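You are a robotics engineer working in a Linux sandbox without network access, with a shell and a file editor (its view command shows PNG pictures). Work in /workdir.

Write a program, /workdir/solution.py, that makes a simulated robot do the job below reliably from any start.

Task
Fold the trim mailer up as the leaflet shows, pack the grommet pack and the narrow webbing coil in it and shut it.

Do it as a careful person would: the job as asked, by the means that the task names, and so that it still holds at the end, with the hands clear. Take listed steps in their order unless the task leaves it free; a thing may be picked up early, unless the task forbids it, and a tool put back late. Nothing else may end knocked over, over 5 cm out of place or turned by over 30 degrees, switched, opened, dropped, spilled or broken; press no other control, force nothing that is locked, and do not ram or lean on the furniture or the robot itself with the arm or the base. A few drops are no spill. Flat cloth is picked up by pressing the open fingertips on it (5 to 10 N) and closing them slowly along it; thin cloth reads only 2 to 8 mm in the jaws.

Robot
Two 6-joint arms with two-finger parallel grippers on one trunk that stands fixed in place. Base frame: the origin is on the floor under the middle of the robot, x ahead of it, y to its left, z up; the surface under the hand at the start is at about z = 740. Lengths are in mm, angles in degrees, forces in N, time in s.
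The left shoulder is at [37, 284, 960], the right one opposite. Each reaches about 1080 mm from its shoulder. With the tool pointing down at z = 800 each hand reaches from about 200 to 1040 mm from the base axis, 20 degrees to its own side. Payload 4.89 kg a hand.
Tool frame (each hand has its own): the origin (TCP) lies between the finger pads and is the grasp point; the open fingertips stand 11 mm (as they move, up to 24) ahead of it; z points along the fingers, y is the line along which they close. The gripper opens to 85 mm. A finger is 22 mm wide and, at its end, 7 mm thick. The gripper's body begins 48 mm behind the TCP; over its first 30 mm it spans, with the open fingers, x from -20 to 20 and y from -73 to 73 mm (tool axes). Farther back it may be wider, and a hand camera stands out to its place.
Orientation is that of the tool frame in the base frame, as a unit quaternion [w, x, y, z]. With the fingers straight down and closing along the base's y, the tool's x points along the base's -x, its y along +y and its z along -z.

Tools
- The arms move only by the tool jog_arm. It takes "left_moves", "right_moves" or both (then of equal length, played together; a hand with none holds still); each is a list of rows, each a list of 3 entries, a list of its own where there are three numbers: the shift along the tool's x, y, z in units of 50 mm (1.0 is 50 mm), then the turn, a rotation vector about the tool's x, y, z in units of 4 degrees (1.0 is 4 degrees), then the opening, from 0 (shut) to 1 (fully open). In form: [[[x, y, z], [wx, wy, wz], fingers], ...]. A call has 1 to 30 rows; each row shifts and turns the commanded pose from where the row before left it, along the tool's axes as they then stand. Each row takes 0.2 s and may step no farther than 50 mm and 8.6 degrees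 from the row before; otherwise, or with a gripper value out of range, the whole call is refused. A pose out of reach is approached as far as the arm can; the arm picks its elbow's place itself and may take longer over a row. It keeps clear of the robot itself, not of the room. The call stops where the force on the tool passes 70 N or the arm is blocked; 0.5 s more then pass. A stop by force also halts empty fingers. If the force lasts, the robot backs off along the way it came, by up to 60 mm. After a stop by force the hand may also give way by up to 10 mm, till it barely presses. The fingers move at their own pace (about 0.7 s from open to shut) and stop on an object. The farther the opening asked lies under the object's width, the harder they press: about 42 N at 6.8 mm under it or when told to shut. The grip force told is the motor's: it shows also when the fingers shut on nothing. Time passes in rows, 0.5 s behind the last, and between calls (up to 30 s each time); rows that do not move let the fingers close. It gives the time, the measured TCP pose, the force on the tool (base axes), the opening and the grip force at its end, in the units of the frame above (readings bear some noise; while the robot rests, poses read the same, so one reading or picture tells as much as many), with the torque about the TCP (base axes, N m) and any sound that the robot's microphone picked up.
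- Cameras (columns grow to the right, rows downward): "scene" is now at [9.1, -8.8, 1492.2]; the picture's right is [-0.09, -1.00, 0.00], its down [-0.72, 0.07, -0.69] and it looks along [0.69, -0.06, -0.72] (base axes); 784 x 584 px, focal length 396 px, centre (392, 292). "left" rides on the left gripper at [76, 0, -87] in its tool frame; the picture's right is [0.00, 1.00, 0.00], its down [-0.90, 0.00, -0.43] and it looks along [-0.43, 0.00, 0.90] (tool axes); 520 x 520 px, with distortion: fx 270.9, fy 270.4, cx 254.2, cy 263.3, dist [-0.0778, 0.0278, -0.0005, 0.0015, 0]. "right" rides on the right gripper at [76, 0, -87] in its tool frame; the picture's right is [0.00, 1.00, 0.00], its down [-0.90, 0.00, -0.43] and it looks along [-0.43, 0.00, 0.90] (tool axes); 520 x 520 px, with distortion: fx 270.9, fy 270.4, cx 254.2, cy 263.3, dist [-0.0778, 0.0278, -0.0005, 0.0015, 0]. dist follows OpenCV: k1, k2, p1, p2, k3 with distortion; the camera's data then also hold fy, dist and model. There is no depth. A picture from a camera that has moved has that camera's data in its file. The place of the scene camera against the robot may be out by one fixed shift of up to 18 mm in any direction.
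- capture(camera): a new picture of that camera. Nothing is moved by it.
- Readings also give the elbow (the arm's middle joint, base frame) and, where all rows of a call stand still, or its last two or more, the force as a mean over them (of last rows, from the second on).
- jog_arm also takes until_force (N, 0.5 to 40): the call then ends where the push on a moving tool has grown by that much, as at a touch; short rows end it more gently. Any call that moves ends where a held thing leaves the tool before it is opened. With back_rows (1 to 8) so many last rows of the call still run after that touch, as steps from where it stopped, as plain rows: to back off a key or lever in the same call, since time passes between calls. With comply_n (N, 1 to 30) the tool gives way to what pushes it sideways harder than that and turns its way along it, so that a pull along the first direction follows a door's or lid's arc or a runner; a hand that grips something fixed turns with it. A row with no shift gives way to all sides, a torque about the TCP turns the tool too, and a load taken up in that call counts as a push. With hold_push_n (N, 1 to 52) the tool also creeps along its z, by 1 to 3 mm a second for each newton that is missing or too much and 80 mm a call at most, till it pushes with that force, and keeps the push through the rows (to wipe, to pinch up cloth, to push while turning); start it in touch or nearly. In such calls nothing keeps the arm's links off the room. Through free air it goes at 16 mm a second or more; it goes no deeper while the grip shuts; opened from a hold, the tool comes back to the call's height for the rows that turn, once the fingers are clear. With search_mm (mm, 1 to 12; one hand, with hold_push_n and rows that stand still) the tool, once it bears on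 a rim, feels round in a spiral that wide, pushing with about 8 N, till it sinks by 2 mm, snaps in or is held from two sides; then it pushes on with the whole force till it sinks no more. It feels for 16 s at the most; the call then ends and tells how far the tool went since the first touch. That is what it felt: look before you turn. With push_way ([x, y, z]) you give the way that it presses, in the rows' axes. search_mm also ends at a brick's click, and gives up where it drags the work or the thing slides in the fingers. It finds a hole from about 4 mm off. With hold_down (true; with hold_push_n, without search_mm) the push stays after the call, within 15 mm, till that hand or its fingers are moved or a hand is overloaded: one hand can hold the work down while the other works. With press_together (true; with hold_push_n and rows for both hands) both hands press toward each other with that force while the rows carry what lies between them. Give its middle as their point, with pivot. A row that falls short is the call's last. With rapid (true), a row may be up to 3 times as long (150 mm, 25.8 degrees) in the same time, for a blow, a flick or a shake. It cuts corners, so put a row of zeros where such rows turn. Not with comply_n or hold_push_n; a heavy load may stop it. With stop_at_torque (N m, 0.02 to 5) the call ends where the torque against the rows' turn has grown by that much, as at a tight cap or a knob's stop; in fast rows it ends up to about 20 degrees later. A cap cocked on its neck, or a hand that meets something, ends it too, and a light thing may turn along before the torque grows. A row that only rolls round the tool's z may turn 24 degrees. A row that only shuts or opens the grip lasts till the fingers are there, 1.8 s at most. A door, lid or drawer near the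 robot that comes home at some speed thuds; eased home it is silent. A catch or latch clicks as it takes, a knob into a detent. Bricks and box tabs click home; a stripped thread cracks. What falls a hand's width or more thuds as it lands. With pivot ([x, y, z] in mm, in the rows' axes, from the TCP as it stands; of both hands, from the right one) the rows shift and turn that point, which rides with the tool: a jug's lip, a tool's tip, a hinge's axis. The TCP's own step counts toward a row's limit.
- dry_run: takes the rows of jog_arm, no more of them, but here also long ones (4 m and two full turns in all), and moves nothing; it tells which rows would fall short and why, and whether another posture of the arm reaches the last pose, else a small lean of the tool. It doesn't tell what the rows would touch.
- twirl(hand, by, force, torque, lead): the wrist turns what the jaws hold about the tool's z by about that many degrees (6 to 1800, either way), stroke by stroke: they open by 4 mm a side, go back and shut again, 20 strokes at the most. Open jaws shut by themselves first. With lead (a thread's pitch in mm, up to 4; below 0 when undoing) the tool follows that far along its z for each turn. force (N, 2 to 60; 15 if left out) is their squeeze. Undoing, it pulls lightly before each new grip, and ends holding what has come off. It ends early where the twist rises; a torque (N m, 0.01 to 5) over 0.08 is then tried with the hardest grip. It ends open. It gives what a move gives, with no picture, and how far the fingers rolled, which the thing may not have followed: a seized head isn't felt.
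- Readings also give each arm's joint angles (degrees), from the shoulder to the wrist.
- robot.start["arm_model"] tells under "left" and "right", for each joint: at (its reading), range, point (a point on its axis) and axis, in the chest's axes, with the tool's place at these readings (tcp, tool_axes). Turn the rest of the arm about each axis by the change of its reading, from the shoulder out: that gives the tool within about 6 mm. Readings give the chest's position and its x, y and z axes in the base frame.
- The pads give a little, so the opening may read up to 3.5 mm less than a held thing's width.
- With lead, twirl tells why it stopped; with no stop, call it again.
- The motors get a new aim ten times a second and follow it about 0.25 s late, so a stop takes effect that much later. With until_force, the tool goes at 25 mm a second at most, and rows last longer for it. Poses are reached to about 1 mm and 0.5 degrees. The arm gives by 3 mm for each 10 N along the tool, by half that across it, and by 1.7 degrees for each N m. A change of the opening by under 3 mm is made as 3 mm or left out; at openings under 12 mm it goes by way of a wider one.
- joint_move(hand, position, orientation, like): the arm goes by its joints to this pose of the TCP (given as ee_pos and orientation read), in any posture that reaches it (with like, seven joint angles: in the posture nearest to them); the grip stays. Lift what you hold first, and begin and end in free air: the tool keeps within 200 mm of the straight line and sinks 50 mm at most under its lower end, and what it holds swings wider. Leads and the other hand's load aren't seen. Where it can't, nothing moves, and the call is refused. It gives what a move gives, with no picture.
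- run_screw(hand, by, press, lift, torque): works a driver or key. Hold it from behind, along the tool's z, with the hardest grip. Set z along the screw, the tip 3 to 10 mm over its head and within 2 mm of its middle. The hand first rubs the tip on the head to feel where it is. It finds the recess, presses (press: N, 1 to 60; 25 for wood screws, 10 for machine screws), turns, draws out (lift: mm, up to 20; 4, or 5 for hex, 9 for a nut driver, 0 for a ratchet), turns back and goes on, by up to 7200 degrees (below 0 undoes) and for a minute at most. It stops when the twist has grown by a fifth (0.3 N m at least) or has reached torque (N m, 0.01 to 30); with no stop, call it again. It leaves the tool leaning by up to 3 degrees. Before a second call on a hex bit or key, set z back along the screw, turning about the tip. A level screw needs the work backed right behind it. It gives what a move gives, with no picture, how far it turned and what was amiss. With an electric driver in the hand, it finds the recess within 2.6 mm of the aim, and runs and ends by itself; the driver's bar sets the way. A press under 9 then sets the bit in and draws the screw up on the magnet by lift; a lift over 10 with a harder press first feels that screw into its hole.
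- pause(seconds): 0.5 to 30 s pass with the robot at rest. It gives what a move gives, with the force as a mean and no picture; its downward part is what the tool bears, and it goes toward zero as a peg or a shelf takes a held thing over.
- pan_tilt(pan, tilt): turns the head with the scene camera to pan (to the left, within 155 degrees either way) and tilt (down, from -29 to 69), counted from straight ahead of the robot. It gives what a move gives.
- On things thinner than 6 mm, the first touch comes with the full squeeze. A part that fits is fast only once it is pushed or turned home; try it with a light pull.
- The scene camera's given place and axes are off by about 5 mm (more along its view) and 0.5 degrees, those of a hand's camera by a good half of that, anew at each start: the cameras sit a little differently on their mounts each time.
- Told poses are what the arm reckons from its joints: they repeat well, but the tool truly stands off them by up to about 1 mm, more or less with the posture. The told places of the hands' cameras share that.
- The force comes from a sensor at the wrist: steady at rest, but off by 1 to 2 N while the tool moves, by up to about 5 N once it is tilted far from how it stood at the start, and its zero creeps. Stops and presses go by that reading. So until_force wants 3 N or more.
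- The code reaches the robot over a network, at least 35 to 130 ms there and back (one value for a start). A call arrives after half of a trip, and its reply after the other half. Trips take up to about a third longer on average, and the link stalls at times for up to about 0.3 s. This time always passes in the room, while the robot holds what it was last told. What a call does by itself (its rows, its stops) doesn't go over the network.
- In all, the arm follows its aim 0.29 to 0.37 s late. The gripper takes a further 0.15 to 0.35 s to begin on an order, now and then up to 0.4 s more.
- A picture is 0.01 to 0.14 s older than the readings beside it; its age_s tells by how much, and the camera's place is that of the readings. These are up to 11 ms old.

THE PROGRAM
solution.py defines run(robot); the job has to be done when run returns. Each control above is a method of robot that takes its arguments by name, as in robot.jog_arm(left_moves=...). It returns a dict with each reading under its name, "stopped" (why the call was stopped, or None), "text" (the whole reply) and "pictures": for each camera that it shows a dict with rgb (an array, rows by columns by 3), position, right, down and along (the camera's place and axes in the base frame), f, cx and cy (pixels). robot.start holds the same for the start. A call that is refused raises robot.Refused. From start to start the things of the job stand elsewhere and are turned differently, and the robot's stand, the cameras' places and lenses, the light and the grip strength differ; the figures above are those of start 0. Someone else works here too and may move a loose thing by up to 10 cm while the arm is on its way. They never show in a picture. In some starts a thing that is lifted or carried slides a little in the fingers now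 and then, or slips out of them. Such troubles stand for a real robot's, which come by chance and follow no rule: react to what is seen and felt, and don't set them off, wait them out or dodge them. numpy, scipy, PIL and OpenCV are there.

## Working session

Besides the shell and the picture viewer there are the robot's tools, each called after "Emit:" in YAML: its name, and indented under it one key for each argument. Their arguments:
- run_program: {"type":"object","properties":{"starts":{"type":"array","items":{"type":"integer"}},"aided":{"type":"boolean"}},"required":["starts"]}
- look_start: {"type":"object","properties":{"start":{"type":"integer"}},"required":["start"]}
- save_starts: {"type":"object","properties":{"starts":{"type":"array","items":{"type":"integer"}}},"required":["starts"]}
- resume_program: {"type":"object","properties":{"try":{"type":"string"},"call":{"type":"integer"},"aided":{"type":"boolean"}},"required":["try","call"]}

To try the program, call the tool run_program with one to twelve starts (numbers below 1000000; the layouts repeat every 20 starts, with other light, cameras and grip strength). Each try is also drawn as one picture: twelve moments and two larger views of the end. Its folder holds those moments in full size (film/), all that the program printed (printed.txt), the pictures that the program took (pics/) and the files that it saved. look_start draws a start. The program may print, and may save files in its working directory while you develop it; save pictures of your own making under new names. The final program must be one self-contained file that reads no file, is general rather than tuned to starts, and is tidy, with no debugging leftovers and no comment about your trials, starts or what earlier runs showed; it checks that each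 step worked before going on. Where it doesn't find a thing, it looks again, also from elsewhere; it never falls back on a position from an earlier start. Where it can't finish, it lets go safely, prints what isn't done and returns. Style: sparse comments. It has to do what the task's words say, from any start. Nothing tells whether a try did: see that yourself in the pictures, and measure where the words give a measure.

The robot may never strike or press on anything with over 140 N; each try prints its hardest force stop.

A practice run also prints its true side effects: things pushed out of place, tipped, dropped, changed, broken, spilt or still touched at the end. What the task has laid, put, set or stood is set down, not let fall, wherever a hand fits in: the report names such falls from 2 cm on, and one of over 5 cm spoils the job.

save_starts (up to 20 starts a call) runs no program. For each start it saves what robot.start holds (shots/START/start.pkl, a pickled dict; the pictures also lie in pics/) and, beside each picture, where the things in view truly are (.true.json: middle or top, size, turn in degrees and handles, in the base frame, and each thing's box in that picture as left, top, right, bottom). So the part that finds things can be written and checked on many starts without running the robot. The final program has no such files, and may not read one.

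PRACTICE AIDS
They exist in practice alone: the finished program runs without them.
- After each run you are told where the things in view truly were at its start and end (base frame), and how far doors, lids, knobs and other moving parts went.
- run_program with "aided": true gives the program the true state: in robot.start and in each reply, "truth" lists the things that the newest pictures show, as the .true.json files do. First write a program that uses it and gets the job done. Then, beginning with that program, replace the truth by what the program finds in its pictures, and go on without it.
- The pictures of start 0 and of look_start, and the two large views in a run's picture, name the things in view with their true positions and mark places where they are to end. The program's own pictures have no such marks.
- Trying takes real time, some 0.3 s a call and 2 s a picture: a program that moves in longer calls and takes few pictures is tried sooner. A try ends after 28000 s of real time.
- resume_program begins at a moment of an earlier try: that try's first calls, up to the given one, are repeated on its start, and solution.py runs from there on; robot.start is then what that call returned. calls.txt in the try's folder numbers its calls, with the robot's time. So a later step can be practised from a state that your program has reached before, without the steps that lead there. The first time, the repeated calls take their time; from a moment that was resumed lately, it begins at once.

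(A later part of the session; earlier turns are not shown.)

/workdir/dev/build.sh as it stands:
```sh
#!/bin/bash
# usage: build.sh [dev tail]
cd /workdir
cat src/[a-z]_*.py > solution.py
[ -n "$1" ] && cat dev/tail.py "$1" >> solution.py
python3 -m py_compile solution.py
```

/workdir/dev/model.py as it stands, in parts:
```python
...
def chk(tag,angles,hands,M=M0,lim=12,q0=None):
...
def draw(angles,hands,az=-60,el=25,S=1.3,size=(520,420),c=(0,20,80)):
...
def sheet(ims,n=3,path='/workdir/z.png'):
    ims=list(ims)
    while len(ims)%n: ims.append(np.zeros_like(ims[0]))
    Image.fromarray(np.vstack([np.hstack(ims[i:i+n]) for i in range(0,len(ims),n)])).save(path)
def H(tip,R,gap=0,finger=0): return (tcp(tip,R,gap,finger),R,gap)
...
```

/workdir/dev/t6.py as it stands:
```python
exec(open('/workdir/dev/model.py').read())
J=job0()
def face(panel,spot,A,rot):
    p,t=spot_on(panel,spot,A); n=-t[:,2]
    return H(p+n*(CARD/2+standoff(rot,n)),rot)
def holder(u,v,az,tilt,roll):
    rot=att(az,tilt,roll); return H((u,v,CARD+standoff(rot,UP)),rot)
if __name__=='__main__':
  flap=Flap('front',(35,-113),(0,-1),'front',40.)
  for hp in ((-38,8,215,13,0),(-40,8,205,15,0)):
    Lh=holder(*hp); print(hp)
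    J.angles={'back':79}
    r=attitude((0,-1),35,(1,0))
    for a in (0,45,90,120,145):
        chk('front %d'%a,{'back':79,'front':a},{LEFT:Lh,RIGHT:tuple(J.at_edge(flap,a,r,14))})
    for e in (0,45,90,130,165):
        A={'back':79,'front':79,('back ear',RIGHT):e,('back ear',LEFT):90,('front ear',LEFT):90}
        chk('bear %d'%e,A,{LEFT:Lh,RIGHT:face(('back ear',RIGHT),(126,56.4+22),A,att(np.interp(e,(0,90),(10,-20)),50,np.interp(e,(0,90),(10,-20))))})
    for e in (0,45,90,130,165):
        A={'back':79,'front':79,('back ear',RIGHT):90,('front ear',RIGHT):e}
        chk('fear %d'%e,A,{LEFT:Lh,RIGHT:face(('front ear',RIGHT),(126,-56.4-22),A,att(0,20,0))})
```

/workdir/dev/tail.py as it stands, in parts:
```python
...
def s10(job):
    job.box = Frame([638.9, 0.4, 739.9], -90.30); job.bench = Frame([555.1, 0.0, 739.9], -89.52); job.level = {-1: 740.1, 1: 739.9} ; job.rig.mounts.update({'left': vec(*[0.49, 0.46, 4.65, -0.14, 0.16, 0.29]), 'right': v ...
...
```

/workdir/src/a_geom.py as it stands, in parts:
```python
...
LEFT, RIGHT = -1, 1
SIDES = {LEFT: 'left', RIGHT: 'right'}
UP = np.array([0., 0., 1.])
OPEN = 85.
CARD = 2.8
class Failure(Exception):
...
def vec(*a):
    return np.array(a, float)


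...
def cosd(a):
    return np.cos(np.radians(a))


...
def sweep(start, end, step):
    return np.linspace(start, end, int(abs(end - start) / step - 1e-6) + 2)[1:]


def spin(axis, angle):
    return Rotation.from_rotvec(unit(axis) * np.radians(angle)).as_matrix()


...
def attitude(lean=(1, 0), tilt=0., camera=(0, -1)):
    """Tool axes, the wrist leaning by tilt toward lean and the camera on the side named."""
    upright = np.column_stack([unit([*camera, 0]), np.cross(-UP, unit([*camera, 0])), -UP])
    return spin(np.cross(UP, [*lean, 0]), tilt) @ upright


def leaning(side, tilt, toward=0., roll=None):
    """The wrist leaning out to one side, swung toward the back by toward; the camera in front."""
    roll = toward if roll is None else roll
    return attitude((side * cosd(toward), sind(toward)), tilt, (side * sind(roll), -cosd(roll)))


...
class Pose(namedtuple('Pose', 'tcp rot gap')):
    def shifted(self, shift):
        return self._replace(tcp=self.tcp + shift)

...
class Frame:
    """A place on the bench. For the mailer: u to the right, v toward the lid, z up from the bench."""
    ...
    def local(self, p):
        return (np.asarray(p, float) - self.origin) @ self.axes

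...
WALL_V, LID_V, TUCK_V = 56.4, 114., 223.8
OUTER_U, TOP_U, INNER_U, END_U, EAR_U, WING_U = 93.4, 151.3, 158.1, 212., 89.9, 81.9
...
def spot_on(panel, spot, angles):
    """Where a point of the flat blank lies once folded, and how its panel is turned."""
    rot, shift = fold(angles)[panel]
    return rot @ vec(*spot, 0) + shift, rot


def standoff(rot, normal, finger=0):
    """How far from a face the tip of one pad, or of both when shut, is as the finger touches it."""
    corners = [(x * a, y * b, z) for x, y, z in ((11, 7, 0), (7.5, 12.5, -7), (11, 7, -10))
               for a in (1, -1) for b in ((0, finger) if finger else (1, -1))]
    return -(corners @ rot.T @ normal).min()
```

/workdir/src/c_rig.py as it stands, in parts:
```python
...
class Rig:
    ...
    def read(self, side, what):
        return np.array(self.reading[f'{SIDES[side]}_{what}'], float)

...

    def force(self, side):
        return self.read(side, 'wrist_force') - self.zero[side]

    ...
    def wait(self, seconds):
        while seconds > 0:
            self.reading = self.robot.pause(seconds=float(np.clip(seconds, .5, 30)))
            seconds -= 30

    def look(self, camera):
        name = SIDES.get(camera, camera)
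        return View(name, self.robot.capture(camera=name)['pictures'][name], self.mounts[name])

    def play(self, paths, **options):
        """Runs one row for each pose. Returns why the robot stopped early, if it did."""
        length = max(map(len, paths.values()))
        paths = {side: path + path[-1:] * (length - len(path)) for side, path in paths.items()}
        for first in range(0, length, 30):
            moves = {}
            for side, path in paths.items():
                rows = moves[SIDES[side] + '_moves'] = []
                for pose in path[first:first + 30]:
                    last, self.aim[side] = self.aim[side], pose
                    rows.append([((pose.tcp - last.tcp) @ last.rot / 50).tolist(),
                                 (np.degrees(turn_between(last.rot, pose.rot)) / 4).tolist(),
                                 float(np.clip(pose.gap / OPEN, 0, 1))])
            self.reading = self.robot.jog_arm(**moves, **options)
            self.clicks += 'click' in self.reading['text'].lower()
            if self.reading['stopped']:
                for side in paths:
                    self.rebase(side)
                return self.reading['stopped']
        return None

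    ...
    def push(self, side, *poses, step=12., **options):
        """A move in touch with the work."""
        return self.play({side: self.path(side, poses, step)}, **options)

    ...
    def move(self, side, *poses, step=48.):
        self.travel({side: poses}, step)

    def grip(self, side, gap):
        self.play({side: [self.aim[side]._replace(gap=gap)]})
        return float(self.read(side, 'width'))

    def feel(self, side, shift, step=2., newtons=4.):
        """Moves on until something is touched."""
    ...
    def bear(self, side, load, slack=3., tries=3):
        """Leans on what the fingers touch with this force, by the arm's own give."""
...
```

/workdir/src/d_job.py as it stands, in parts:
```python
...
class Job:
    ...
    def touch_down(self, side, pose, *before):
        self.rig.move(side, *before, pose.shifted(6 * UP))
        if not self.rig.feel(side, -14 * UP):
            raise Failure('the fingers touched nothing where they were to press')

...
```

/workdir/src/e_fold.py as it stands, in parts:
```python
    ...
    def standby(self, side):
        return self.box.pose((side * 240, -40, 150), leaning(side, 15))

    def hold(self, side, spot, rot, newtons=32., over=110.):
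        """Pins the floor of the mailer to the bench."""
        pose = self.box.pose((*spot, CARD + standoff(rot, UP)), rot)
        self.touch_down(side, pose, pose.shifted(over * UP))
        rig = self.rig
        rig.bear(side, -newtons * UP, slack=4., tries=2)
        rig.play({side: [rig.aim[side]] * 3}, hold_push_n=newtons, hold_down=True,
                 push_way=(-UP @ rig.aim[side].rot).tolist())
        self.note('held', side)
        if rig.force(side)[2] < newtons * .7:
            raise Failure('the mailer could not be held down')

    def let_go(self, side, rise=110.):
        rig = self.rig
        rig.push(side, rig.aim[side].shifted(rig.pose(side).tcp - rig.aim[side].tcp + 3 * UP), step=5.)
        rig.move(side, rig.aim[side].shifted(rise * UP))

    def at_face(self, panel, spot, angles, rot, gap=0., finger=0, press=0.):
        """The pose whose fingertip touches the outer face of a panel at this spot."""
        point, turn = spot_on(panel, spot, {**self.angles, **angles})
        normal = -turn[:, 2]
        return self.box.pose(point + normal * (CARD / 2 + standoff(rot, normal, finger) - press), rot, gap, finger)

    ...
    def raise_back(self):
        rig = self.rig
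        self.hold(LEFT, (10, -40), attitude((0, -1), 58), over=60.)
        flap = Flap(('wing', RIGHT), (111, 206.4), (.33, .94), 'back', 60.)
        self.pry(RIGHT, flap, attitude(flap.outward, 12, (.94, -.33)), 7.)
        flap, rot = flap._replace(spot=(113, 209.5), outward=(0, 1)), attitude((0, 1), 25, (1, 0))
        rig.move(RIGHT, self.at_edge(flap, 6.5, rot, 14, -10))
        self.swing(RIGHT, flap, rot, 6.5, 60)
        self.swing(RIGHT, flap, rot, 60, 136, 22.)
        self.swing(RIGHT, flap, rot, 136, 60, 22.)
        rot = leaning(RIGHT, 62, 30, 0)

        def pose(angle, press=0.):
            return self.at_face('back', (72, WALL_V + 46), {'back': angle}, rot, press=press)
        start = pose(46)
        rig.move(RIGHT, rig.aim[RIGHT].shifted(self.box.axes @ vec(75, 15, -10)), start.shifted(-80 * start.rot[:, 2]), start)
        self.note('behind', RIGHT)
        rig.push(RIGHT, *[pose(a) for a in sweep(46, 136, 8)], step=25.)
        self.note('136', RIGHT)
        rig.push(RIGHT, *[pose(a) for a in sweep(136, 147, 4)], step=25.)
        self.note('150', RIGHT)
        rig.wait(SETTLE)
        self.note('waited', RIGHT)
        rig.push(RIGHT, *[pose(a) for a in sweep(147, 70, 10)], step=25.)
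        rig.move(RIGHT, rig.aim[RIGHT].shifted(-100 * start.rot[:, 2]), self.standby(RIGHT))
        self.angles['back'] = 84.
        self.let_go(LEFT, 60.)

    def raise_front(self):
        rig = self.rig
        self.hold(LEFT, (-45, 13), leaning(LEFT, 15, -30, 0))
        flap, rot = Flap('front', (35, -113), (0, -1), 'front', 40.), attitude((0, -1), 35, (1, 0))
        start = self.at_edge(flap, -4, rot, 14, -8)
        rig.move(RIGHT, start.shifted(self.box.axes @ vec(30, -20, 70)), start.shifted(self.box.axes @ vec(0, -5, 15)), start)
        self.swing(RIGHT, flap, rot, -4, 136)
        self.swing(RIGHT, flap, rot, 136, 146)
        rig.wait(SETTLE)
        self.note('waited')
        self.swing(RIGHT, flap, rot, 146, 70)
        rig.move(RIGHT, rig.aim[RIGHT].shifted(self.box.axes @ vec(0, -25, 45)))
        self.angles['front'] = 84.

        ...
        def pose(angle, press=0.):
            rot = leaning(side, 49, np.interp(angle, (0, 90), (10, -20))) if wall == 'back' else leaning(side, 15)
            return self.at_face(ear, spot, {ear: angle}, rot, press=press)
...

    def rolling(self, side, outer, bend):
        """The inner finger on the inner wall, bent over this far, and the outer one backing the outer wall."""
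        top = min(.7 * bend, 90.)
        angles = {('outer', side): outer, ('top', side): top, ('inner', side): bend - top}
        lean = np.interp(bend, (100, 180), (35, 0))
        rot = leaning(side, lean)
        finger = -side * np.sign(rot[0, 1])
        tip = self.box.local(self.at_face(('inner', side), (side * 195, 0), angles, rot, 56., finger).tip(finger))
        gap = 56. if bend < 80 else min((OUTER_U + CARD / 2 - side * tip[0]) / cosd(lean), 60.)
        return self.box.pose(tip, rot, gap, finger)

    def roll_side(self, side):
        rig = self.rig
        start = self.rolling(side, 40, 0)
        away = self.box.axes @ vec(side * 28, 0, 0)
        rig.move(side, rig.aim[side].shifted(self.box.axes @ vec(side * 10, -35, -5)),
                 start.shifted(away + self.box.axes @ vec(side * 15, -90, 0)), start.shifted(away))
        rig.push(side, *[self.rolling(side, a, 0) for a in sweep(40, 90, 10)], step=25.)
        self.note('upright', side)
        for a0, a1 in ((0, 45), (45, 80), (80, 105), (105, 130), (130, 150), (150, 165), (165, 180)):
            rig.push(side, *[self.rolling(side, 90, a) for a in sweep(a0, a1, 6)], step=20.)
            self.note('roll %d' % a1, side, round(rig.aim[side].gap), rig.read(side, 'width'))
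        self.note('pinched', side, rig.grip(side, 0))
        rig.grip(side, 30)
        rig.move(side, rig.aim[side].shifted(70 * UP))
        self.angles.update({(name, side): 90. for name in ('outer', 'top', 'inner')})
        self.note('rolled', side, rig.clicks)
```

Emit:
resume_program:
  try: "023_start10"
  call: 116
  aided: true

```text
start 10: the program ran to its end; ended at 256 s after 16 calls; force stops 0; side effects: to box is still touched; picture: runs/024_start10/film.png
truly, at the start (base frame, mm): trim mailer middle [726.0, 7.0, 741.0], turned -100.0 degrees; grommet pack middle [918.0, -275.0, 748.0], turned -109.0 degrees; trim mailer inside top [730.0, 6.0, 743.0], turned -100.0 degrees; narrow webbing coil middle [861.0, 225.0, 748.0], turned -125.0 degrees; trim mailer left inner wall middle [757.0, 191.0, 741.0], turned to 0.0 degrees (shut 90.0, open 0.0); trim mailer left wall top middle [752.0, 159.0, 741.0], turned to 0.0 degrees (shut 90.0, open 0.0); trim mailer left front ear middle [662.0, 134.0, 741.0], turned to -0.0 degrees (shut 90.0, open 0.0); trim mailer left outer wall middle [746.0, 128.0, 741.0], turned to -0.0 degrees (shut 90.0, open 0.0); trim mailer left back ear middle [828.0, 106.0, 741.0], turned to 0.0 degrees (shut 90.0, open 0.0); trim mailer right inner wall middle [695.0, -177.0, 741.0], turned to 0.0 degrees (shut 90.0, open 0.0); trim mailer front wall middle [642.0, 21.0, 741.0], turned to 0.0 degrees (shut 90.0, open 0.0); trim mailer right wall top middle [700.0, -146.0, 741.0], turned to 0.0 degrees (shut 90.0, open 0.0); trim mailer right outer wall middle [705.0, -114.0, 741.0], turned to -0.0 degrees (shut 90.0, open 0.0); trim mailer left lid wing middle [911.0, 80.0, 741.0], turned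 to 0.0 degrees (shut 90.0, open 0.0); trim mailer right front ear middle [624.0, -92.0, 741.0], turned to -0.0 degrees (shut 90.0, open 0.0); trim mailer back wall middle [810.0, -8.0, 741.0], turned to -0.0 degrees (shut 90.0, open 0.0)
truly, at the end (base frame, mm): trim mailer middle [593.0, 1.0, 741.0], turned -89.0 degrees; grommet pack middle [918.0, -275.0, 748.0], turned -109.0 degrees; trim mailer inside top [597.0, 1.0, 743.0], turned -89.0 degrees; trim mailer left wall top middle [592.0, 91.0, 800.0], turned to 74.0 degrees (shut 90.0, open 0.0); trim mailer left inner wall middle [592.0, 87.0, 773.0], turned to 105.0 degrees (shut 90.0, open 0.0); trim mailer left outer wall middle [592.0, 94.0, 771.0], turned to 89.7 degrees (shut 90.0, open 0.0); trim mailer left front ear middle [558.0, 90.0, 771.0], turned to 89.5 degrees (shut 90.0, open 0.0); trim mailer left back ear middle [626.0, 92.0, 772.0], turned to 89.5 degrees (shut 90.0, open 0.0); trim mailer right front ear middle [561.0, -89.0, 771.0], turned to 91.7 degrees (shut 90.0, open 0.0); trim mailer right back ear middle [629.0, -90.0, 772.0], turned to 86.9 degrees (shut 90.0, open 0.0); trim mailer back wall middle [653.0, 2.0, 770.0], turned to 83.9 degrees (shut 90.0, open 0.0); trim mailer front wall middle [535.0, 0.0, 770.0], turned to 86.3 degrees (shut 90.0, open 0.0); trim mailer right outer wall middle [595.0, -122.0, 741.0], turned to 0.0 degrees (shut 90.0, open 0.0); trim mailer left lid wing middle [660.0, 105.0, 855.0], turned to 0.1 degrees (shut 90.0, open 0.0); trim mailer lid middle [661.0, 2.0, 854.0], turned to 0.3 degrees (shut 90.0, open 0.0); trim mailer right wall top middle [596.0, -154.0, 742.0], turned to 0.0 degrees (shut 90.0, open 0.0)
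truly, parts that move: trim mailer left inner wall turns from 90 (shut) to 0 (open) degrees: 0 at the start, 0 to 116.9 on the way, 105 at the end; trim mailer left wall top turns from 90 (shut) to 0 (open) degrees: 0 at the start, 0 to 97.9 on the way, 74 at the end; trim mailer left front ear turns from 90 (shut) to 0 (open) degrees: -0 at the start, -11.3 to 159 on the way, 89.5 at the end; trim mailer left outer wall turns from 90 (shut) to 0 (open) degrees: -0 at the start, -0 to 90.6 on the way, 89.7 at the end; trim mailer left back ear turns from 90 (shut) to 0 (open) degrees: 0 at the start, 0 to 93 on the way, 89.5 at the end; trim mailer right inner wall turns from 90 (shut) to 0 (open) degrees: 0 at the start, 0 to 0 on the way, 0 at the end; trim mailer front wall turns from 90 (shut) to 0 (open) degrees: 0 at the start, 0 to 92.4 on the way, 86.3 at the end; trim mailer right wall top turns from 90 (shut) to 0 (open) degrees: 0 at the start, 0 to 0 on the way, 0 at the end
234.9 start 28.0 1.5 | B=85 F=86 LBe=90 LFe=91 Li=52 Lo=90 Lt=96 RBe=87 RFe=92 | 593,1 y-89 | L(-0,1,2) R(2,-1,33) [-80.7   0.4  26.6]  
236.7 flat 25.2 1.5 | B=86 F=86 LBe=90 LFe=91 Li=58 Lo=90 Lt=98 RBe=87 RFe=92 | 593,1 y-89 | L(-1,1,2) R(2,-1,32) [-82.2  -0.1  23.2]  
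238.3 in 23.9 5.0 | B=86 F=86 LBe=90 LFe=90 Li=61 Lo=90 Lt=98 RBe=87 RFe=92 | 593,1 y-89 | L(3,-1,2) R(2,-1,33) [-83.9  -0.1  23.2]  
240.1 pinch 18.8 28.7 | B=86 F=86 LBe=93 LFe=94 Li=84 Lo=91 Lt=81 RBe=87 RFe=92 | 593,1 y-89 | L(-1,0,6) R(2,-0,32) [-85.1   0.   23.8]  
242.1 lean 1 10.8 16.9 | B=84 F=86 LBe=90 LFe=90 Li=109 Lo=90 Lt=69 RBe=87 RFe=92 | 593,1 y-89 | L(-5,0,3) R(2,-1,33) [-89.3   0.1  24.6]  
243.1 lean 5 10.4 35.6 | B=84 F=86 LBe=90 LFe=90 Li=113 Lo=90 Lt=66 RBe=87 RFe=92 | 593,1 y-89 | L(5,1,4) R(1,-1,32) [-89.5  -0.3  24.7]  
244.0 lean 9 12.7 36.2 | B=84 F=86 LBe=90 LFe=90 Li=115 Lo=90 Lt=60 RBe=87 RFe=92 | 593,1 y-89 | L(9,3,4) R(-1,-1,32) [-88.4   0.   25.2]  
244.9 again 11.2 35.0 | B=84 F=86 LBe=90 LFe=90 Li=117 Lo=90 Lt=63 RBe=87 RFe=92 | 593,1 y-89 | L(3,1,3) R(0,-1,33) [-89.4  -0.   24.7]  
245.8 again 10.8 35.2 | B=84 F=86 LBe=90 LFe=90 Li=116 Lo=90 Lt=64 RBe=87 RFe=92 | 593,1 y-89 | L(3,-2,6) R(-0,-1,33) [-89.5  -0.1  24.7]  
246.7 flat 9.2 36.1 | B=84 F=86 LBe=90 LFe=90 Li=110 Lo=90 Lt=70 RBe=87 RFe=92 | 593,1 y-89 | L(-2,-3,8) R(0,-1,32) [-90.4  -0.6  24.5]  
247.7 down 22 9.2 36.2 | B=84 F=86 LBe=90 LFe=90 Li=110 Lo=90 Lt=70 RBe=87 RFe=92 | 593,1 y-89 | L(-0,-5,13) R(-1,-0,32) [-90.4  -0.6  24.5]  
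248.6 down 19 9.2 35.6 | B=84 F=86 LBe=90 LFe=90 Li=110 Lo=90 Lt=70 RBe=87 RFe=92 | 593,1 y-89 | L(-0,-4,16) R(-0,0,32) [-90.5  -0.6  24.4]  
249.5 down 15 9.2 36.1 | B=84 F=86 LBe=90 LFe=90 Li=110 Lo=90 Lt=70 RBe=87 RFe=92 | 593,1 y-89 | L(-2,-5,27) R(-0,1,31) [-90.4  -0.6  24.4]  
250.4 down 11 9.2 36.2 | B=84 F=86 LBe=90 LFe=90 Li=110 Lo=90 Lt=71 RBe=87 RFe=92 | 593,1 y-89 | L(-3,-7,35) R(-0,1,31) [-90.4  -0.4  24.3]  
251.3 up 9.2 35.6 | B=84 F=86 LBe=90 LFe=90 Li=109 Lo=90 Lt=71 RBe=87 RFe=92 | 593,1 y-89 | L(0,-1,11) R(-0,-0,32) [-90.3  -0.4  24.3]  
254.2 open 16.0 0.1 | B=84 F=86 LBe=90 LFe=90 Li=105 Lo=90 Lt=74 RBe=87 RFe=92 | 593,1 y-89 | L(1,0,0) R(-0,-1,32) [-90.6  -0.   23.4]  
255.5 open 26.0 0.1 | B=84 F=86 LBe=90 LFe=90 Li=105 Lo=90 Lt=74 RBe=87 RFe=92 | 593,1 y-89 | L(0,-0,1) R(-0,-1,32) [-90.6  -0.4  24.4]
```

```bash
cd /workdir; head -3 runs/024_start10/printed.txt | cut -c1-170
```

```text
234.9 start 28.0 1.5 | B=85 F=86 LBe=90 LFe=91 Li=52 Lo=90 Lt=96 RBe=87 RFe=92 | 593,1 y-89 | L(-0,1,2) R(2,-1,33) [-80.7   0.4  26.6]  
236.7 flat 25.2 1.5 | B=86 F=86 LBe=90 LFe=91 Li=58 Lo=90 Lt=98 RBe=87 RFe=92 | 593,1 y-89 | L(-1,1,2) R(2,-1,32) [-82.2  -0.1  23.2]  
238.3 in 23.9 5.0 | B=86 F=86 LBe=90 LFe=90 Li=61 Lo=90 Lt=98 RBe=87 RFe=92 | 593,1 y-89 | L(3,-1,2) R(2,-1,33) [-83.9  -0.1  23.2]  
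```

```bash
cd /workdir; tail -2 runs/024_start10/calls.txt; cat > dev/e1.py <<'E'

@guarded
def run(job, rig):
    s10(job)
    job.box = Frame([592.6, .6, 739.9], -88.9)
    side = LEFT
    rot = leaning(side, 0)
    rig.move(side, job.box.pose((side * 90, 0, 75), rot, 26))
    job.touch_down(side, job.box.pose((side * 88, 0, 63), rot), job.box.pose((side * 88, 0, 75), rot))
    job.note('touch', side); print(rig.reading['text'])
    for n in (8, 14, 20, 28):
        rig.bear(side, -n * UP, slack=1., tries=1); job.note('press %d' % n, side)
        print([l for l in rig.reading['text'].split('\n') if not l.startswith(('left_', 'right_', 'chest', 'time', 'head'))], [k for k in rig.reading if not k.startswith(('left_', 'right_'))])
    job.let_go(side, 30); job.note('up')
    rig.move(side, job.box.pose((side * 120, 10, 150), leaning(side, 15), OPEN)); rig.look(side)
    rig.move(side, job.standby(side))
    job.let_go(RIGHT)
    rig.move(RIGHT, job.box.pose((20, 0, 110), leaning(RIGHT, 30, 0, 90), OPEN)); rig.look(RIGHT); job.note('end')
E
dev/build.sh dev/e1.py
```

```text
131 254.2 s jog_arm
132 255.5 s jog_arm
```

Emit:
resume_program:
  try: "024_start10"
  call: 132
  aided: true

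```text
start 10: the program ran to its end; ended at 273 s after 16 calls; force stops 0; side effects: to box lid is still touched; picture: runs/025_start10/film.png
truly, at the start (base frame, mm): trim mailer middle [726.0, 7.0, 741.0], turned -100.0 degrees; grommet pack middle [918.0, -275.0, 748.0], turned -109.0 degrees; trim mailer inside top [730.0, 6.0, 743.0], turned -100.0 degrees; narrow webbing coil middle [861.0, 225.0, 748.0], turned -125.0 degrees; trim mailer left inner wall middle [757.0, 191.0, 741.0], turned to 0.0 degrees (shut 90.0, open 0.0); trim mailer left wall top middle [752.0, 159.0, 741.0], turned to 0.0 degrees (shut 90.0, open 0.0); trim mailer left front ear middle [662.0, 134.0, 741.0], turned to -0.0 degrees (shut 90.0, open 0.0); trim mailer left outer wall middle [746.0, 128.0, 741.0], turned to -0.0 degrees (shut 90.0, open 0.0); trim mailer left back ear middle [828.0, 106.0, 741.0], turned to 0.0 degrees (shut 90.0, open 0.0); trim mailer right inner wall middle [695.0, -177.0, 741.0], turned to 0.0 degrees (shut 90.0, open 0.0); trim mailer front wall middle [642.0, 21.0, 741.0], turned to 0.0 degrees (shut 90.0, open 0.0); trim mailer right wall top middle [700.0, -146.0, 741.0], turned to 0.0 degrees (shut 90.0, open 0.0); trim mailer right outer wall middle [705.0, -114.0, 741.0], turned to -0.0 degrees (shut 90.0, open 0.0); trim mailer left lid wing middle [911.0, 80.0, 741.0], turned to 0.0 degrees (shut 90.0, open 0.0); trim mailer right front ear middle [624.0, -92.0, 741.0], turned to -0.0 degrees (shut 90.0, open 0.0); trim mailer back wall middle [810.0, -8.0, 741.0], turned to -0.0 degrees (shut 90.0, open 0.0)
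truly, at the end (base frame, mm): trim mailer middle [603.0, -2.0, 741.0], turned -83.0 degrees; trim mailer inside top [607.0, -2.0, 743.0], turned -83.0 degrees; narrow webbing coil middle [861.0, 225.0, 748.0], turned -125.0 degrees; trim mailer lid middle [663.0, 6.0, 854.0], turned to -0.3 degrees (shut 90.0, open 0.0); trim mailer front wall middle [546.0, -9.0, 770.0], turned to 88.0 degrees (shut 90.0, open 0.0); trim mailer tuck flap middle [666.0, 6.0, 935.0], turned to -0.0 degrees (shut 90.0, open 0.0); trim mailer right lid wing middle [676.0, -97.0, 855.0], turned to 1.2 degrees (shut 90.0, open 0.0); trim mailer right front ear middle [582.0, -95.0, 770.0], turned to 91.7 degrees (shut 90.0, open 0.0); trim mailer back wall middle [660.0, 5.0, 771.0], turned to 88.0 degrees (shut 90.0, open 0.0); trim mailer right back ear middle [646.0, -88.0, 770.0], turned to 86.9 degrees (shut 90.0, open 0.0); trim mailer left wall top middle [591.0, 88.0, 800.0], turned to 89.6 degrees (shut 90.0, open 0.0); trim mailer left inner wall middle [592.0, 84.0, 771.0], turned to 89.7 degrees (shut 90.0, open 0.0); trim mailer left lid wing middle [650.0, 108.0, 855.0], turned to 0.1 degrees (shut 90.0, open 0.0); trim mailer left front ear middle [559.0, 83.0, 770.0], turned to 89.5 degrees (shut 90.0, open 0.0); trim mailer left outer wall middle [591.0, 91.0, 771.0], turned to 89.5 degrees (shut 90.0, open 0.0); trim mailer left back ear middle [624.0, 91.0, 770.0], turned to 89.5 degrees (shut 90.0, open 0.0)
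truly, parts that move: trim mailer left inner wall turns from 90 (shut) to 0 (open) degrees: 0 at the start, 0 to 116.9 on the way, 89.7 at the end; trim mailer left wall top turns from 90 (shut) to 0 (open) degrees: 0 at the start, 0 to 97.9 on the way, 89.6 at the end; trim mailer left front ear turns from 90 (shut) to 0 (open) degrees: -0 at the start, -0 to 93.5 on the way, 89.5 at the end; trim mailer left outer wall turns from 90 (shut) to 0 (open) degrees: -0 at the start, -0 to 90.6 on the way, 89.5 at the end; trim mailer left back ear turns from 90 (shut) to 0 (open) degrees: 0 at the start, 0 to 89.5 on the way, 89.5 at the end; trim mailer right inner wall turns from 90 (shut) to 0 (open) degrees: 0 at the start, 0 to 0 on the way, 0 at the end; trim mailer front wall turns from 90 (shut) to 0 (open) degrees: 0 at the start, 0 to 88 on the way, 88 at the end; trim mailer right wall top turns from 90 (shut) to 0 (open) degrees: 0 at the start, 0 to 0 on the way, 0 at the end
, 1.0, -0.001]
left_wrist_force: [-0.9, 0.2, 0.9]
left_moment: [-0.04, -0.07, 0.0]
left_width: 0.0
left_gripper_force: 26.1
left_joint angles: [19.5, 30.8, 0.0, 100.3, 130.9, 89.9, 20.5]
left_elbow: [263.1, 341.0, 1325.1]
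right_ee_pos: [595.4, -33.4, 767.0]
right_orientation: [0.058, 0.0, 0.993, 0.103]
right_wrist_force: [-0.3, 0.1, 32.3]
right_still pressing with: 32
right_moment: [0.13, 0.38, 0.0]
right_width: 0.0
right_gripper_force: 26.5
right_joint angles: [20.9, 37.7, 0.0, 105.1, 153.3, 81.4, 21.6]
right_elbow: [300.1, -321.0, 1295.9]
left joints allow a turn about the tool's z of: [190.0, -150.0]
chest position: [-0.5, 0.0, 960.0]
chest axes: [[1.0, 0.0, 0.0007], [0.0, 1.0, 0.0], [-0.0007, 0.0, 1.0]]
head pan, tilt: [0.0, 46.0]
heard: click, click
stopped in row 6 (left hand): the force on the tool changed by as much as was asked; the commanded pose now lies on the row's line, as far along as the tool got
260.5 press 8 | B=88 F=88 LFe=90 Li=98 Lo=90 Lt=81 RBe=87 RFe=92 | 593,1 y-89 | L(-0,0,6) R(-0,-0,32) [-87.9   0.9  61.6]  
["left joints allow a turn about the tool's z of: [190.0, -150.0]"] ['stopped', 'text', 'time_s', "left joints allow a turn about the tool's z of", 'chest position', 'chest axes', 'head pan, tilt', 'truth', 'pictures']
261.4 press 14 | B=88 F=88 LFe=90 Li=98 Lo=90 Lt=81 RBe=87 RFe=92 | 593,1 y-89 | L(-0,-1,10) R(-0,-0,32) [-87.7   0.9  61.4]  
["left joints allow a turn about the tool's z of: [190.0, -150.0]"] ['stopped', 'text', 'time_s', "left joints allow a turn about the tool's z of", 'chest position', 'chest axes', 'head pan, tilt', 'truth', 'pictures']
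262.3 press 20 | B=88 F=88 LFe=90 Li=97 Lo=90 Lt=83 RBe=87 RFe=92 | 593,1 y-89 | L(1,-3,17) R(-0,0,32) [-86.9   1.1  61.3]  
["left joints allow a turn about the tool's z of: [190.0, -150.0]"] ['stopped', 'text', 'time_s', "left joints allow a turn about the tool's z of", 'chest position', 'chest axes', 'head pan, tilt', 'truth', 'pictures']
263.2 press 28 | B=88 F=88 LFe=90 Li=90 Lo=90 Lt=91 RBe=87 RFe=92 | 593,1 y-89 | L(1,-1,22) R(-0,1,31) [-86.8   1.1  60.4]  
["left joints allow a turn about the tool's z of: [190.0, -150.0]"] ['stopped', 'text', 'time_s', "left joints allow a turn about the tool's z of", 'chest position', 'chest axes', 'head pan, tilt', 'truth', 'pictures']
265.4 up | B=88 F=88 LFe=90 Li=90 Lo=90 Lt=90 RBe=87 RFe=92 | 593,1 y-89 | L(0,0,0) R(0,0,32)   
273.2 end | B=88 F=88 LFe=90 Li=90 Lo=90 Lt=90 RBe=87 RFe=92 | 603,-2 y-83 | L(-0,-0,0) R(0,0,0)
```

```bash
cd /workdir; head -40 runs/025_start10/printed.txt | cut -c1-270; ls runs/025_start10/pics
```

```text
259.5 touch | B=87 F=88 LFe=90 Li=98 Lo=90 Lt=81 RBe=87 RFe=92 | 593,1 y-89 | L(-0,-1,1) R(-0,-0,32) [-88.    0.8  61.8] ['heard: click, click'] stopped in row 6 (left hand): the force on the too
time_s: 259.5
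left_ee_pos: [591.8, 88.6, 825.9]
left_orientation: [-0.001, -0.009, 1.0, -0.001]
left_wrist_force: [-0.9, 0.2, 0.9]
left_moment: [-0.04, -0.07, 0.0]
left_width: 0.0
left_gripper_force: 26.1
left_joint angles: [19.5, 30.8, 0.0, 100.3, 130.9, 89.9, 20.5]
left_elbow: [263.1, 341.0, 1325.1]
right_ee_pos: [595.4, -33.4, 767.0]
right_orientation: [0.058, 0.0, 0.993, 0.103]
right_wrist_force: [-0.3, 0.1, 32.3]
right_still pressing with: 32
right_moment: [0.13, 0.38, 0.0]
right_width: 0.0
right_gripper_force: 26.5
right_joint angles: [20.9, 37.7, 0.0, 105.1, 153.3, 81.4, 21.6]
right_elbow: [300.1, -321.0, 1295.9]
left joints allow a turn about the tool's z of: [190.0, -150.0]
chest position: [-0.5, 0.0, 960.0]
chest axes: [[1.0, 0.0, 0.0007], [0.0, 1.0, 0.0], [-0.0007, 0.0, 1.0]]
head pan, tilt: [0.0, 46.0]
heard: click, click
stopped in row 6 (left hand): the force on the tool changed by as much as was asked; the commanded pose now lies on the row's line, as far along as the tool got
260.5 press 8 | B=88 F=88 LFe=90 Li=98 Lo=90 Lt=81 RBe=87 RFe=92 | 593,1 y-89 | L(-0,0,6) R(-0,-0,32) [-87.9   0.9  61.6]  
["left joints allow a turn about the tool's z of: [190.0, -150.0]"] ['stopped', 'text', 'time_s', "left joints allow a turn about the tool's z of", 'chest position', 'chest axes', 'head pan, tilt', 'truth', 'pictures']
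261.4 press 14 | B=88 F=88 LFe=90 Li=98 Lo=90 Lt=81 RBe=87 RFe=92 | 593,1 y-89 | L(-0,-1,10) R(-0,-0,32) [-87.7   0.9  61.4]  
["left joints allow a turn about the tool's z of: [190.0, -150.0]"] ['stopped', 'text', 'time_s', "left joints allow a turn about the tool's z of", 'chest position', 'chest axes', 'head pan, tilt', 'truth', 'pictures']
262.3 press 20 | B=88 F=88 LFe=90 Li=97 Lo=90 Lt=83 RBe=87 RFe=92 | 593,1 y-89 | L(1,-3,17) R(-0,0,32) [-86.9   1.1  61.3]  
["left joints allow a turn about the tool's z of: [190.0, -150.0]"] ['stopped', 'text', 'time_s', "left joints allow a turn about the tool's z of", 'chest position', 'chest axes', 'head pan, tilt', 'truth', 'pictures']
263.2 press 28 | B=88 F=88 LFe=90 Li=90 Lo=90 Lt=91 RBe=87 RFe=92 | 593,1 y-89 | L(1,-1,22) R(-0,1,31) [-86.8   1.1  60.4]  
["left joints allow a turn about the tool's z of: [190.0, -150.0]"] ['stopped', 'text', 'time_s', "left joints allow a turn about the tool's z of", 'chest position', 'chest axes', 'head pan, tilt', 'truth', 'pictures']
265.4 up | B=88 F=88 LFe=90 Li=90 Lo=90 Lt=90 RBe=87 RFe=92 | 593,1 y-89 | L(0,0,0) R(0,0,32)   
273.2 end | B=88 F=88 LFe=90 Li=90 Lo=90 Lt=90 RBe=87 RFe=92 | 603,-2 y-83 | L(-0,-0,0) R(0,0,0)   
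178_left.json
178_left.png
184_right.json
184_right.png
```

```bash
cd /workdir
python3 - <<'E'
s=open('src/e_fold.py').read()
a=s.index("    def rolling")
s=s[:a]+'''    def rolling(self, side, outer, bend):
        """The inner finger on the inner wall, bent over this far, and the outer one backing the outer wall."""
        top = min(.8 * bend, 94.)
        angles = {('outer', side): outer, ('top', side): top, ('inner', side): bend - top}
        lean = np.interp(bend, (100, 155), (35, 0))
        rot = leaning(side, lean)
        finger = -side * np.sign(rot[0, 1])
        tip = self.box.local(self.at_face(('inner', side), (side * 195, -5), angles, rot, 56., finger).tip(finger))
        gap = 56. if bend < 80 else (OUTER_U + CARD / 2 - side * tip[0]) / cosd(lean)
        return self.box.pose(tip, rot, gap, finger)

    def astride(self, side, lean, gap, out=0.):
        """The jaws over a rolled side wall, the outer pad against it."""
        rot = leaning(side, lean)
        return self.box.pose((side * (OUTER_U + CARD / 2 + out), -5, 24), rot, gap, side * np.sign(rot[0, 1]))

    def pinch_side(self, side):
        """Squeezes the roll flat; rocking the jaws outward eases the tabs over the floor."""
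        rig = self.rig
        for _ in range(3):
            rig.push(side, self.astride(side, 0, 26), self.astride(side, -3, 23, 1.2))
            rig.push(side, self.astride(side, -3, 21, 1.2)._replace(gap=0.))
            for lean in (1, 4, 7, 0):
                width = rig.width(side)
                self.note('pinch', side, lean, width)
                if width > 12 or not lean:
                    rig.push(side, self.astride(side, lean, width)._replace(gap=0.))
            if 6 < rig.width(side) < 12:
                return
        raise Failure(f'the {SIDES[side]} wall would not roll flat')

    def roll_side(self, side):
        rig = self.rig
        start = self.rolling(side, 40, 0).shifted(self.box.axes @ vec(side * 28, 0, 0))
        rig.move(side, rig.aim[side].shifted(self.box.axes @ vec(side * 10, -35, -5)),
                 start.shifted(self.box.axes @ vec(side * 15, -90, 0)), start)
        rig.push(side, *[self.rolling(side, a, 0) for a in sweep(40, 90, 10)], step=25.)
        rig.push(side, *[self.rolling(side, 90, a) for a in sweep(0, 100, 8)], step=20.)
        self.note('roll 100', side)
        rig.push(side, *[self.rolling(side, 90, a) for a in sweep(100, 150, 4)], step=20.)
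        self.note('roll 150', side)
        self.pinch_side(side)
        rig.grip(side, 24)
        top = self.box.pose((side * 88, -5, 63), leaning(side, 0))
        rig.move(side, rig.aim[side].shifted(48 * UP))
        self.touch_down(side, top, top.shifted(10 * UP))
        rig.bear(side, -30 * UP, tries=4)
        self.note('seated', side, rig.clicks)
        self.let_go(side, 20.)
        self.angles.update({(name, side): 90. for name in ('outer', 'top', 'inner')}, front=88., back=88.)

    def slide_back(self, side):
        """Takes the box by a side wall and sets it well onto the bench."""
        rig, grip = self.rig, self.box.pose((side * 90, -5, 35), leaning(side, 0), 10.)
        rig.move(side, grip._replace(gap=30.).shifted(45 * UP), grip._replace(gap=30.))
        if not 6 < rig.grip(side, 0) < 13:
            raise Failure('the side wall was not gripped')
        way = self.bench.axes @ vec(0, 95 - self.bench.local(self.box.origin)[1], 0)
        rig.push(side, rig.aim[side].shifted(way), step=15.)
        self.box = Frame(self.box.origin + way, self.box.yaw)
        rig.grip(side, 30)
        rig.move(side, rig.aim[side].shifted(50 * UP), self.standby(side))
        self.note('slid')
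'''
open('src/e_fold.py','w').write(s)
s=open('src/c_rig.py').read()
s=s.replace('''    def force(self''','''    def width(self, side):
        return float(self.read(side, 'width'))

    def force(self''').replace("return float(self.read(side, 'width'))\n\n    def feel","return self.width(side)\n\n    def feel")
s=s.replace("self.clicks += 'click' in self.reading['text'].lower()","self.clicks += self.reading['text'].count('click')")
open('src/c_rig.py','w').write(s)
s=open('src/e_fold.py').read()
s=s.replace('''    def hold(self, side, spot, rot, newtons=32., over=110.):
        """Pins the floor of the mailer to the bench."""
        pose = self.box.pose((*spot, CARD + standoff(rot, UP)), rot)''','''    def hold(self, side, spot, rot, newtons=32., over=110.):
        """Pins the mailer to the bench."""
        pose = self.box.pose(spot + standoff(rot, UP) * UP, rot)''')
s=s.replace("(10, -40), attitude","(10, -40, CARD), attitude").replace("(-45, 13), leaning","(-45, 13, CARD), leaning")
s=s.replace('''    def let_go(''','''    def hold_floor(self, side):
        self.hold(side, (side * 28, -4, CARD), leaning(side, 13, -25, -15))

    def let_go(''')
open('src/e_fold.py','w').write(s)
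E
cat > src/g_shut.py <<'E'

    # ------------------------------------------------------------ shutting

    def on_tuck(self, side, u, lean, bend=0., gap=0.):
        """The jaws on the tuck flap from its free edge, the flap bent over this far."""
        angles = {**self.angles, 'lid': -bend / 14, 'tuck': bend}
        point, turn = spot_on('tuck', (side * u, TUCK_V + 16), angles)
        upright = attitude((side, 0), lean, (side, 0))
        return self.box.pose(point, turn @ spin((1, 0, 0), -90) @ upright, 3.)._replace(gap=gap)

    def take_tuck(self, side, u, lean):
        rig, pose = self.rig, self.on_tuck(side, u, lean, gap=45.)
        over = pose.shifted(-50 * pose.rot[:, 2])
        rig.move(side, over.shifted(self.box.axes @ vec(side * 90, -60, 0)), over, pose)
        width = rig.grip(side, 0)
        self.note('tuck taken', side, width)

    def leave_tuck(self, side):
        rig = self.rig
        rig.grip(side, 45)
        over = rig.aim[side].shifted(-50 * rig.aim[side].rot[:, 2])
        rig.move(side, over, over.shifted(self.box.axes @ vec(side * 110, -50, 0)), self.standby(side))

    def fold_wing(self, side):
        rig, wing = self.rig, ('wing', side)

        def pose(angle, press=0.):
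            rot = leaning(side, 55, np.interp(angle, (0, 90), (15, -20)))
            return self.at_face(wing, (side * 119, 182), {wing: angle}, rot, press=press)
        start = pose(0, -22)
        rig.move(side, start.shifted(-70 * start.rot[:, 2]), start)
        rig.push(side, *map(pose, sweep(0, 90, 15)), step=20.)
        self.note('wing 90', side)
        rig.push(side, *map(pose, sweep(90, 162, 15)), step=20.)
        self.note('wing 162', side)
        rig.wait(3)
        rig.push(side, *map(pose, sweep(162, 70, 20)), step=25.)
        rig.move(side, self.standby(side))
        self.angles[wing] = 90.
        self.note('wing left')

    def bend_tuck(self, side):
        """Creases the tuck flap only so far that it keeps the spring which holds the lid shut."""
        rig = self.rig
        rig.push(side, *[self.on_tuck(side, 25, 15, a) for a in sweep(0, 72, 8)], step=30.)
        self.note('tuck bent', side)
        rig.wait(4)
        rig.push(side, *[self.on_tuck(side, 25, 15, a) for a in sweep(72, 40, 8)], step=30.)
        rig.grip(side, 45)
        rig.move(side, rig.aim[side].shifted(-50 * rig.aim[side].rot[:, 2]))
        self.angles['tuck'] = 40.
        self.note('tuck left')

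    def over_lid(self, side, lid, tuck=None, lean=-20.):
        """The rear finger on the lid and, if its angle is given, the front one on the tuck flap."""
        angles = {**self.angles, 'lid': lid, 'tuck': tuck or 0.}
        rear, turn = spot_on('lid', (0, TUCK_V - 26), angles)
        front, tuck_turn = spot_on('tuck', (0, TUCK_V + 19), angles)
        rear, front = rear - turn[:, 2] * CARD / 2, front - tuck_turn[:, 2] * CARD / 2
        gap = 75.
        if tuck:
            gap, lean = np.linalg.norm(rear - front), np.degrees(np.arctan2(*(rear - front)[:0:-1]))
        rot = attitude((0, -1), lean, (side, 0))
        return self.box.pose(rear, rot, gap, np.sign(rot[1, 1]))

    def close_lid(self, side):
        rig = self.rig
        start = self.over_lid(side, -10)
        rig.move(side, start.shifted(80 * UP), start)
        for a0, a1 in ((-10, 25), (25, 38), (38, 52)):
            rig.push(side, *[self.over_lid(side, a) for a in sweep(a0, a1, 5)], step=20.)
            self.note('lid %d' % a1, side)
        for lid, tuck in ((52, 42), (53, 60), (54, 80), (55, 100), (57, 114), (64, 114), (72, 112)):
            rig.push(side, self.over_lid(side, lid, tuck), step=5.)
            self.note('lid %d %d' % (lid, tuck), side)
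        rig.push(side, self.over_lid(side, 74, 70), self.over_lid(side, 80, 50), step=5.)
        self.note('freed', side)
        rig.push(side, self.over_lid(side, 90, 20), step=5.)
        self.note('down', side)
        rig.move(side, rig.aim[side].shifted(25 * UP))
        self.note('off', side)
E
cat > dev/t7.py <<'E'
exec(open('/workdir/dev/t6.py').read().split("if __name__")[0])
M=Frame([590,0,740],-90)
A={'back':88,'front':88,**{(w+' ear',s):90 for w in('front','back') for s in SIDES},**{(n,LEFT):90 for n in('outer','top','inner')}}; J.angles=A
side=RIGHT
rot=leaning(-side,13,-25,-15); Lh=H((-side*28,-4,CARD+standoff(rot,UP)),rot)
for b in (80,120,150):
    top=min(.8*b,94); B={**A,('outer',side):90,('top',side):top,('inner',side):b-top}; p=J.rolling(side,90,b)
    chk('roll %d g%.0f'%(b,p.gap),B,{-side:Lh,side:tuple(p)},M)
chk('in',B,{-side:Lh,side:tuple(J.astride(side,-3,23,1.2))},M)
A.update({(n,RIGHT):90 for n in('outer','top','inner')})
M=Frame([648,0,740],-90); ims=[]
for side in SIDES:
  for e in (0,90,162):
    w=('wing',side); rot=leaning(side, 55, np.interp(e, (0, 90), (15, -20)))
    hs={side:tuple(J.at_face(w,(side*119,182),{w:e},rot)),-side:tuple(J.on_tuck(-side,25,15,gap=3))}
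    chk('wing %d'%e,{**A,w:e},hs,M)
A.update({('wing',s):90 for s in SIDES})
rot=leaning(RIGHT,40); Rh=H((92,-10,60.7+standoff(rot,UP)),rot)
for b in (0,40,72):
    hs={LEFT:tuple(J.on_tuck(LEFT,25,15,b,3)),RIGHT:Rh}; B={**A,'lid':-b/14,'tuck':b}
    chk('tuck %d'%b,B,hs,M)
ims.append(draw(B,hs,az=180,el=5,S=1,size=(400,330),c=(0,-20,130)))
for l,t in ((0,None),(25,None),(52,None),(52,42),(54,80),(57,114),(72,112),(74,70),(80,50),(90,20)):
    p=J.over_lid(LEFT,l,t); hs={LEFT:tuple(p),RIGHT:Rh}; B={**A,'lid':l,'tuck':(t or 40) if l<73 else 100 if l<85 else 90}
    chk('lid %d %s g%.0f'%(l,t,p.gap),B,hs,M); ims.append(draw(B,{LEFT:hs[LEFT]},az=180,el=5,S=1,size=(400,330),c=(0,20,130)))
sheet(ims,4)
E
python3 dev/t7.py; tail -9 runs/025_start10/calls.txt
```

```text
roll 80 g53 L[base:padR 0, front earL:couplerR 7, outerL:couplerR 2, topL:couplerR -1, innerL:couplerR -1] low followerR 39 q[21, 106, 152, 81, 37] | R[front earR:padL 3, back earR:padL 3, outerR:padL -0, topR:padL 11, innerR:padR -0, wingR:block 9] low couplerL 60 q[7, 114, 150, 55, 8] | hands 35 arms 114
roll 120 g44 L[base:padR 0, front earL:couplerR 7, outerL:couplerR 2, topL:couplerR -1, innerL:couplerR -1] low followerR 39 q[21, 106, 152, 81, 37] | R[front earR:padL 3, back earR:padL 4, outerR:padL -0, innerR:padR -0, wingR:block 8] low couplerL 56 q[12, 110, 147, 68, 13] | hands 27 arms 92
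roll 150 g28 L[base:padR 0, front earL:couplerR 7, outerL:couplerR 2, topL:couplerR -1, innerL:couplerR -1] low followerR 39 q[21, 106, 152, 81, 37] | R[lid:block 9, tuck:block 10, front earR:padL 4, back earR:padL 4, outerR:padL 0, topR:padL 2, innerR:padR 0, wingR:block 9] low followerL 64 q[19, 103, 138, 87, 19] | hands 10 arms 60
in L[base:padR 0, front earL:couplerR 7, outerL:couplerR 2, topL:couplerR -1, innerL:couplerR -1] low followerR 39 q[21, 106, 152, 81, 37] | R[lid:block 9, tuck:block 10, front earR:padL 4, back earR:padL 4, outerR:padL -1, topR:padL -0, innerR:padR -1, wingR:block 9] low followerR 61 q[21, 101, 134, 93, 21] | hands 2 arms 50
wing 0 L[wingL:padL 0] low couplerR 126 q[-3, 79, 98, 39, -30] | R[lid:padR 12, tuck:padL 0] low followerL 218 q[16, 72, 111, 75, -74] | hands 139 arms 212
wing 90 L[wingL:padL 0] low couplerR 128 q[-1, 114, 173, 39, 31] | R[lid:padR 12, tuck:padL 0] low followerL 218 q[16, 72, 111, 75, -74] | hands 118 arms 193
wing 162 L[lid:padL 10, wingL:padL 0] low couplerR 127 q[3, 110, 176, 41, 37] | R[lid:padR 12, tuck:padL 0] low followerL 218 q[16, 72, 111, 75, -74] | hands 81 arms 154
wing 0 R[wingR:padR 0] low couplerL 126 q[-3, 80, 98, 39, -30] | L[lid:padL 12, tuck:padR 0] low followerR 218 q[16, 72, 111, 75, -74] | hands 139 arms 213
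wing 90 R[wingR:padR 0] low couplerL 128 q[-1, 114, 173, 39, 31] | L[lid:padL 12, tuck:padR 0] low followerR 218 q[16, 72, 111, 75, -74] | hands 117 arms 193
wing 162 R[lid:padR 10, wingR:padR 0] low couplerL 127 q[3, 110, 176, 41, 37] | L[lid:padL 12, tuck:padR 0] low followerR 218 q[16, 72, 111, 75, -74] | hands 80 arms 154
tuck 0 L[lid:padL 12, tuck:padR 0] low followerR 218 q[16, 72, 111, 75, -74] | R[front earR:padL 11, outerR:padL 2, topR:padL 2, innerR:padR 7] low followerL 81 q[2, 107, 143, 50, 3] | hands 127 arms 197
tuck 40 L[lid:padR 12, tuck:padR 0] low followerL 197 q[20, 102, 169, 87, -74] | R[front earR:padL 11, outerR:padL 2, topR:padL 2, innerR:padR 7] low followerL 81 q[2, 107, 143, 50, 3] | hands 124 arms 174
tuck 72 L[lid:padR 12, tuck:padR 0] low couplerL 153 q[24, 110, 217, 96, -80] | R[front earR:padL 11, outerR:padL 2, topR:padL 2, innerR:padR 7] low followerL 81 q[2, 107, 143, 50, 3] | hands 112 arms 158
lid 0 None g75 L[lid:padR -0, tuck:padR 8] low followerR 175 q[21, 49, 81, 83, -70] | R[front earR:padL 11, outerR:padL 2, topR:padL 2, innerR:padR 7] low followerL 81 q[2, 107, 143, 50, 3] | hands 89 arms 131
lid 25 None g75 L[lid:padR 0, tuck:padL 4] low followerR 169 q[22, 59, 86, 83, -69] | R[front earR:padL 11, outerR:padL 2, topR:padL 2, innerR:padR 7, wingR:backingR 6] low followerL 81 q[2, 107, 143, 50, 3] | hands 85 arms 118
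lid 52 None g75 L[lid:padR 0, tuck:padL 9] low followerR 146 q[23, 68, 91, 82, -68] | R[front earR:padL 11, outerR:padL 2, topR:padL 2, innerR:padR 7, wingR:padR 3] low followerL 81 q[2, 107, 143, 50, 3] | hands 61 arms 103
lid 52 42 g43 L[lid:padR -0, tuck:padL -0] low couplerR 145 q[23, 61, 86, 82, -69] | R[front earR:padL 11, outerR:padL 2, topR:padL 2, innerR:padR 7, wingR:padR 3] low followerL 81 q[2, 107, 143, 50, 3] | hands 66 arms 106
lid 54 80 g37 L[lid:padR 0, tuck:padL 0] low followerR 149 q[25, 79, 112, 88, -65] | R[front earR:padL 11, outerR:padL 2, topR:padL 2, innerR:padR 7, wingR:padR 3] low followerL 81 q[2, 107, 143, 50, 3] | hands 64 arms 104
lid 57 114 g27 L[lid:padR -0, tuck:padL -0] low followerL 140 q[27, 91, 133, 94, -63] | R[front earR:padL 11, outerR:padL 2, topR:padL 2, innerR:padR 7, wingR:padR 3] low followerL 81 q[2, 107, 143, 50, 3] | hands 62 arms 104
lid 72 112 g28 L[lid:padR -0, tuck:padL -0] low couplerL 107 q[31, 103, 157, 102, -62] | R[lid:backingR 4, front earR:padL 11, outerR:padL 2, topR:padL 2, innerR:padR 7, wingR:padR 3] low followerL 81 q[2, 107, 143, 50, 3] | hands 60 arms 106
lid 74 70 g39 L[lid:padR 0, tuck:padL 9] low followerL 115 q[28, 96, 139, 95, -62] | R[lid:backingR 4, front earR:padL 11, outerR:padL 2, topR:padL 2, innerR:padR 7, wingR:padR 3] low followerL 81 q[2, 107, 143, 50, 3] | hands 52 arms 101
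lid 80 50 g42 L[lid:padR -0] low followerL 108 q[28, 95, 137, 94, -62] | R[lid:padR 4, front earR:padL 11, outerR:padL 2, topR:padL 2, innerR:padR 7, wingR:padR 3] low followerL 81 q[2, 107, 143, 50, 3] | hands 50 arms 99
lid 90 20 g45 L[front:padL 10, lid:padR 0] low followerL 96 q[28, 94, 136, 93, -62] | R[lid:padR 8, front earR:padL 11, outerR:padL 2, topR:padL 2, innerR:padR 7, wingR:padR 8] low followerL 81 q[2, 107, 143, 50, 3] | hands 48 arms 97
140 264.5 s jog_arm
141 265.4 s jog_arm
142 266.6 s jog_arm
143 266.7 s capture
144 268.0 s jog_arm
145 268.9 s jog_arm
146 270.3 s jog_arm
147 273.2 s jog_arm
148 273.2 s capture
```

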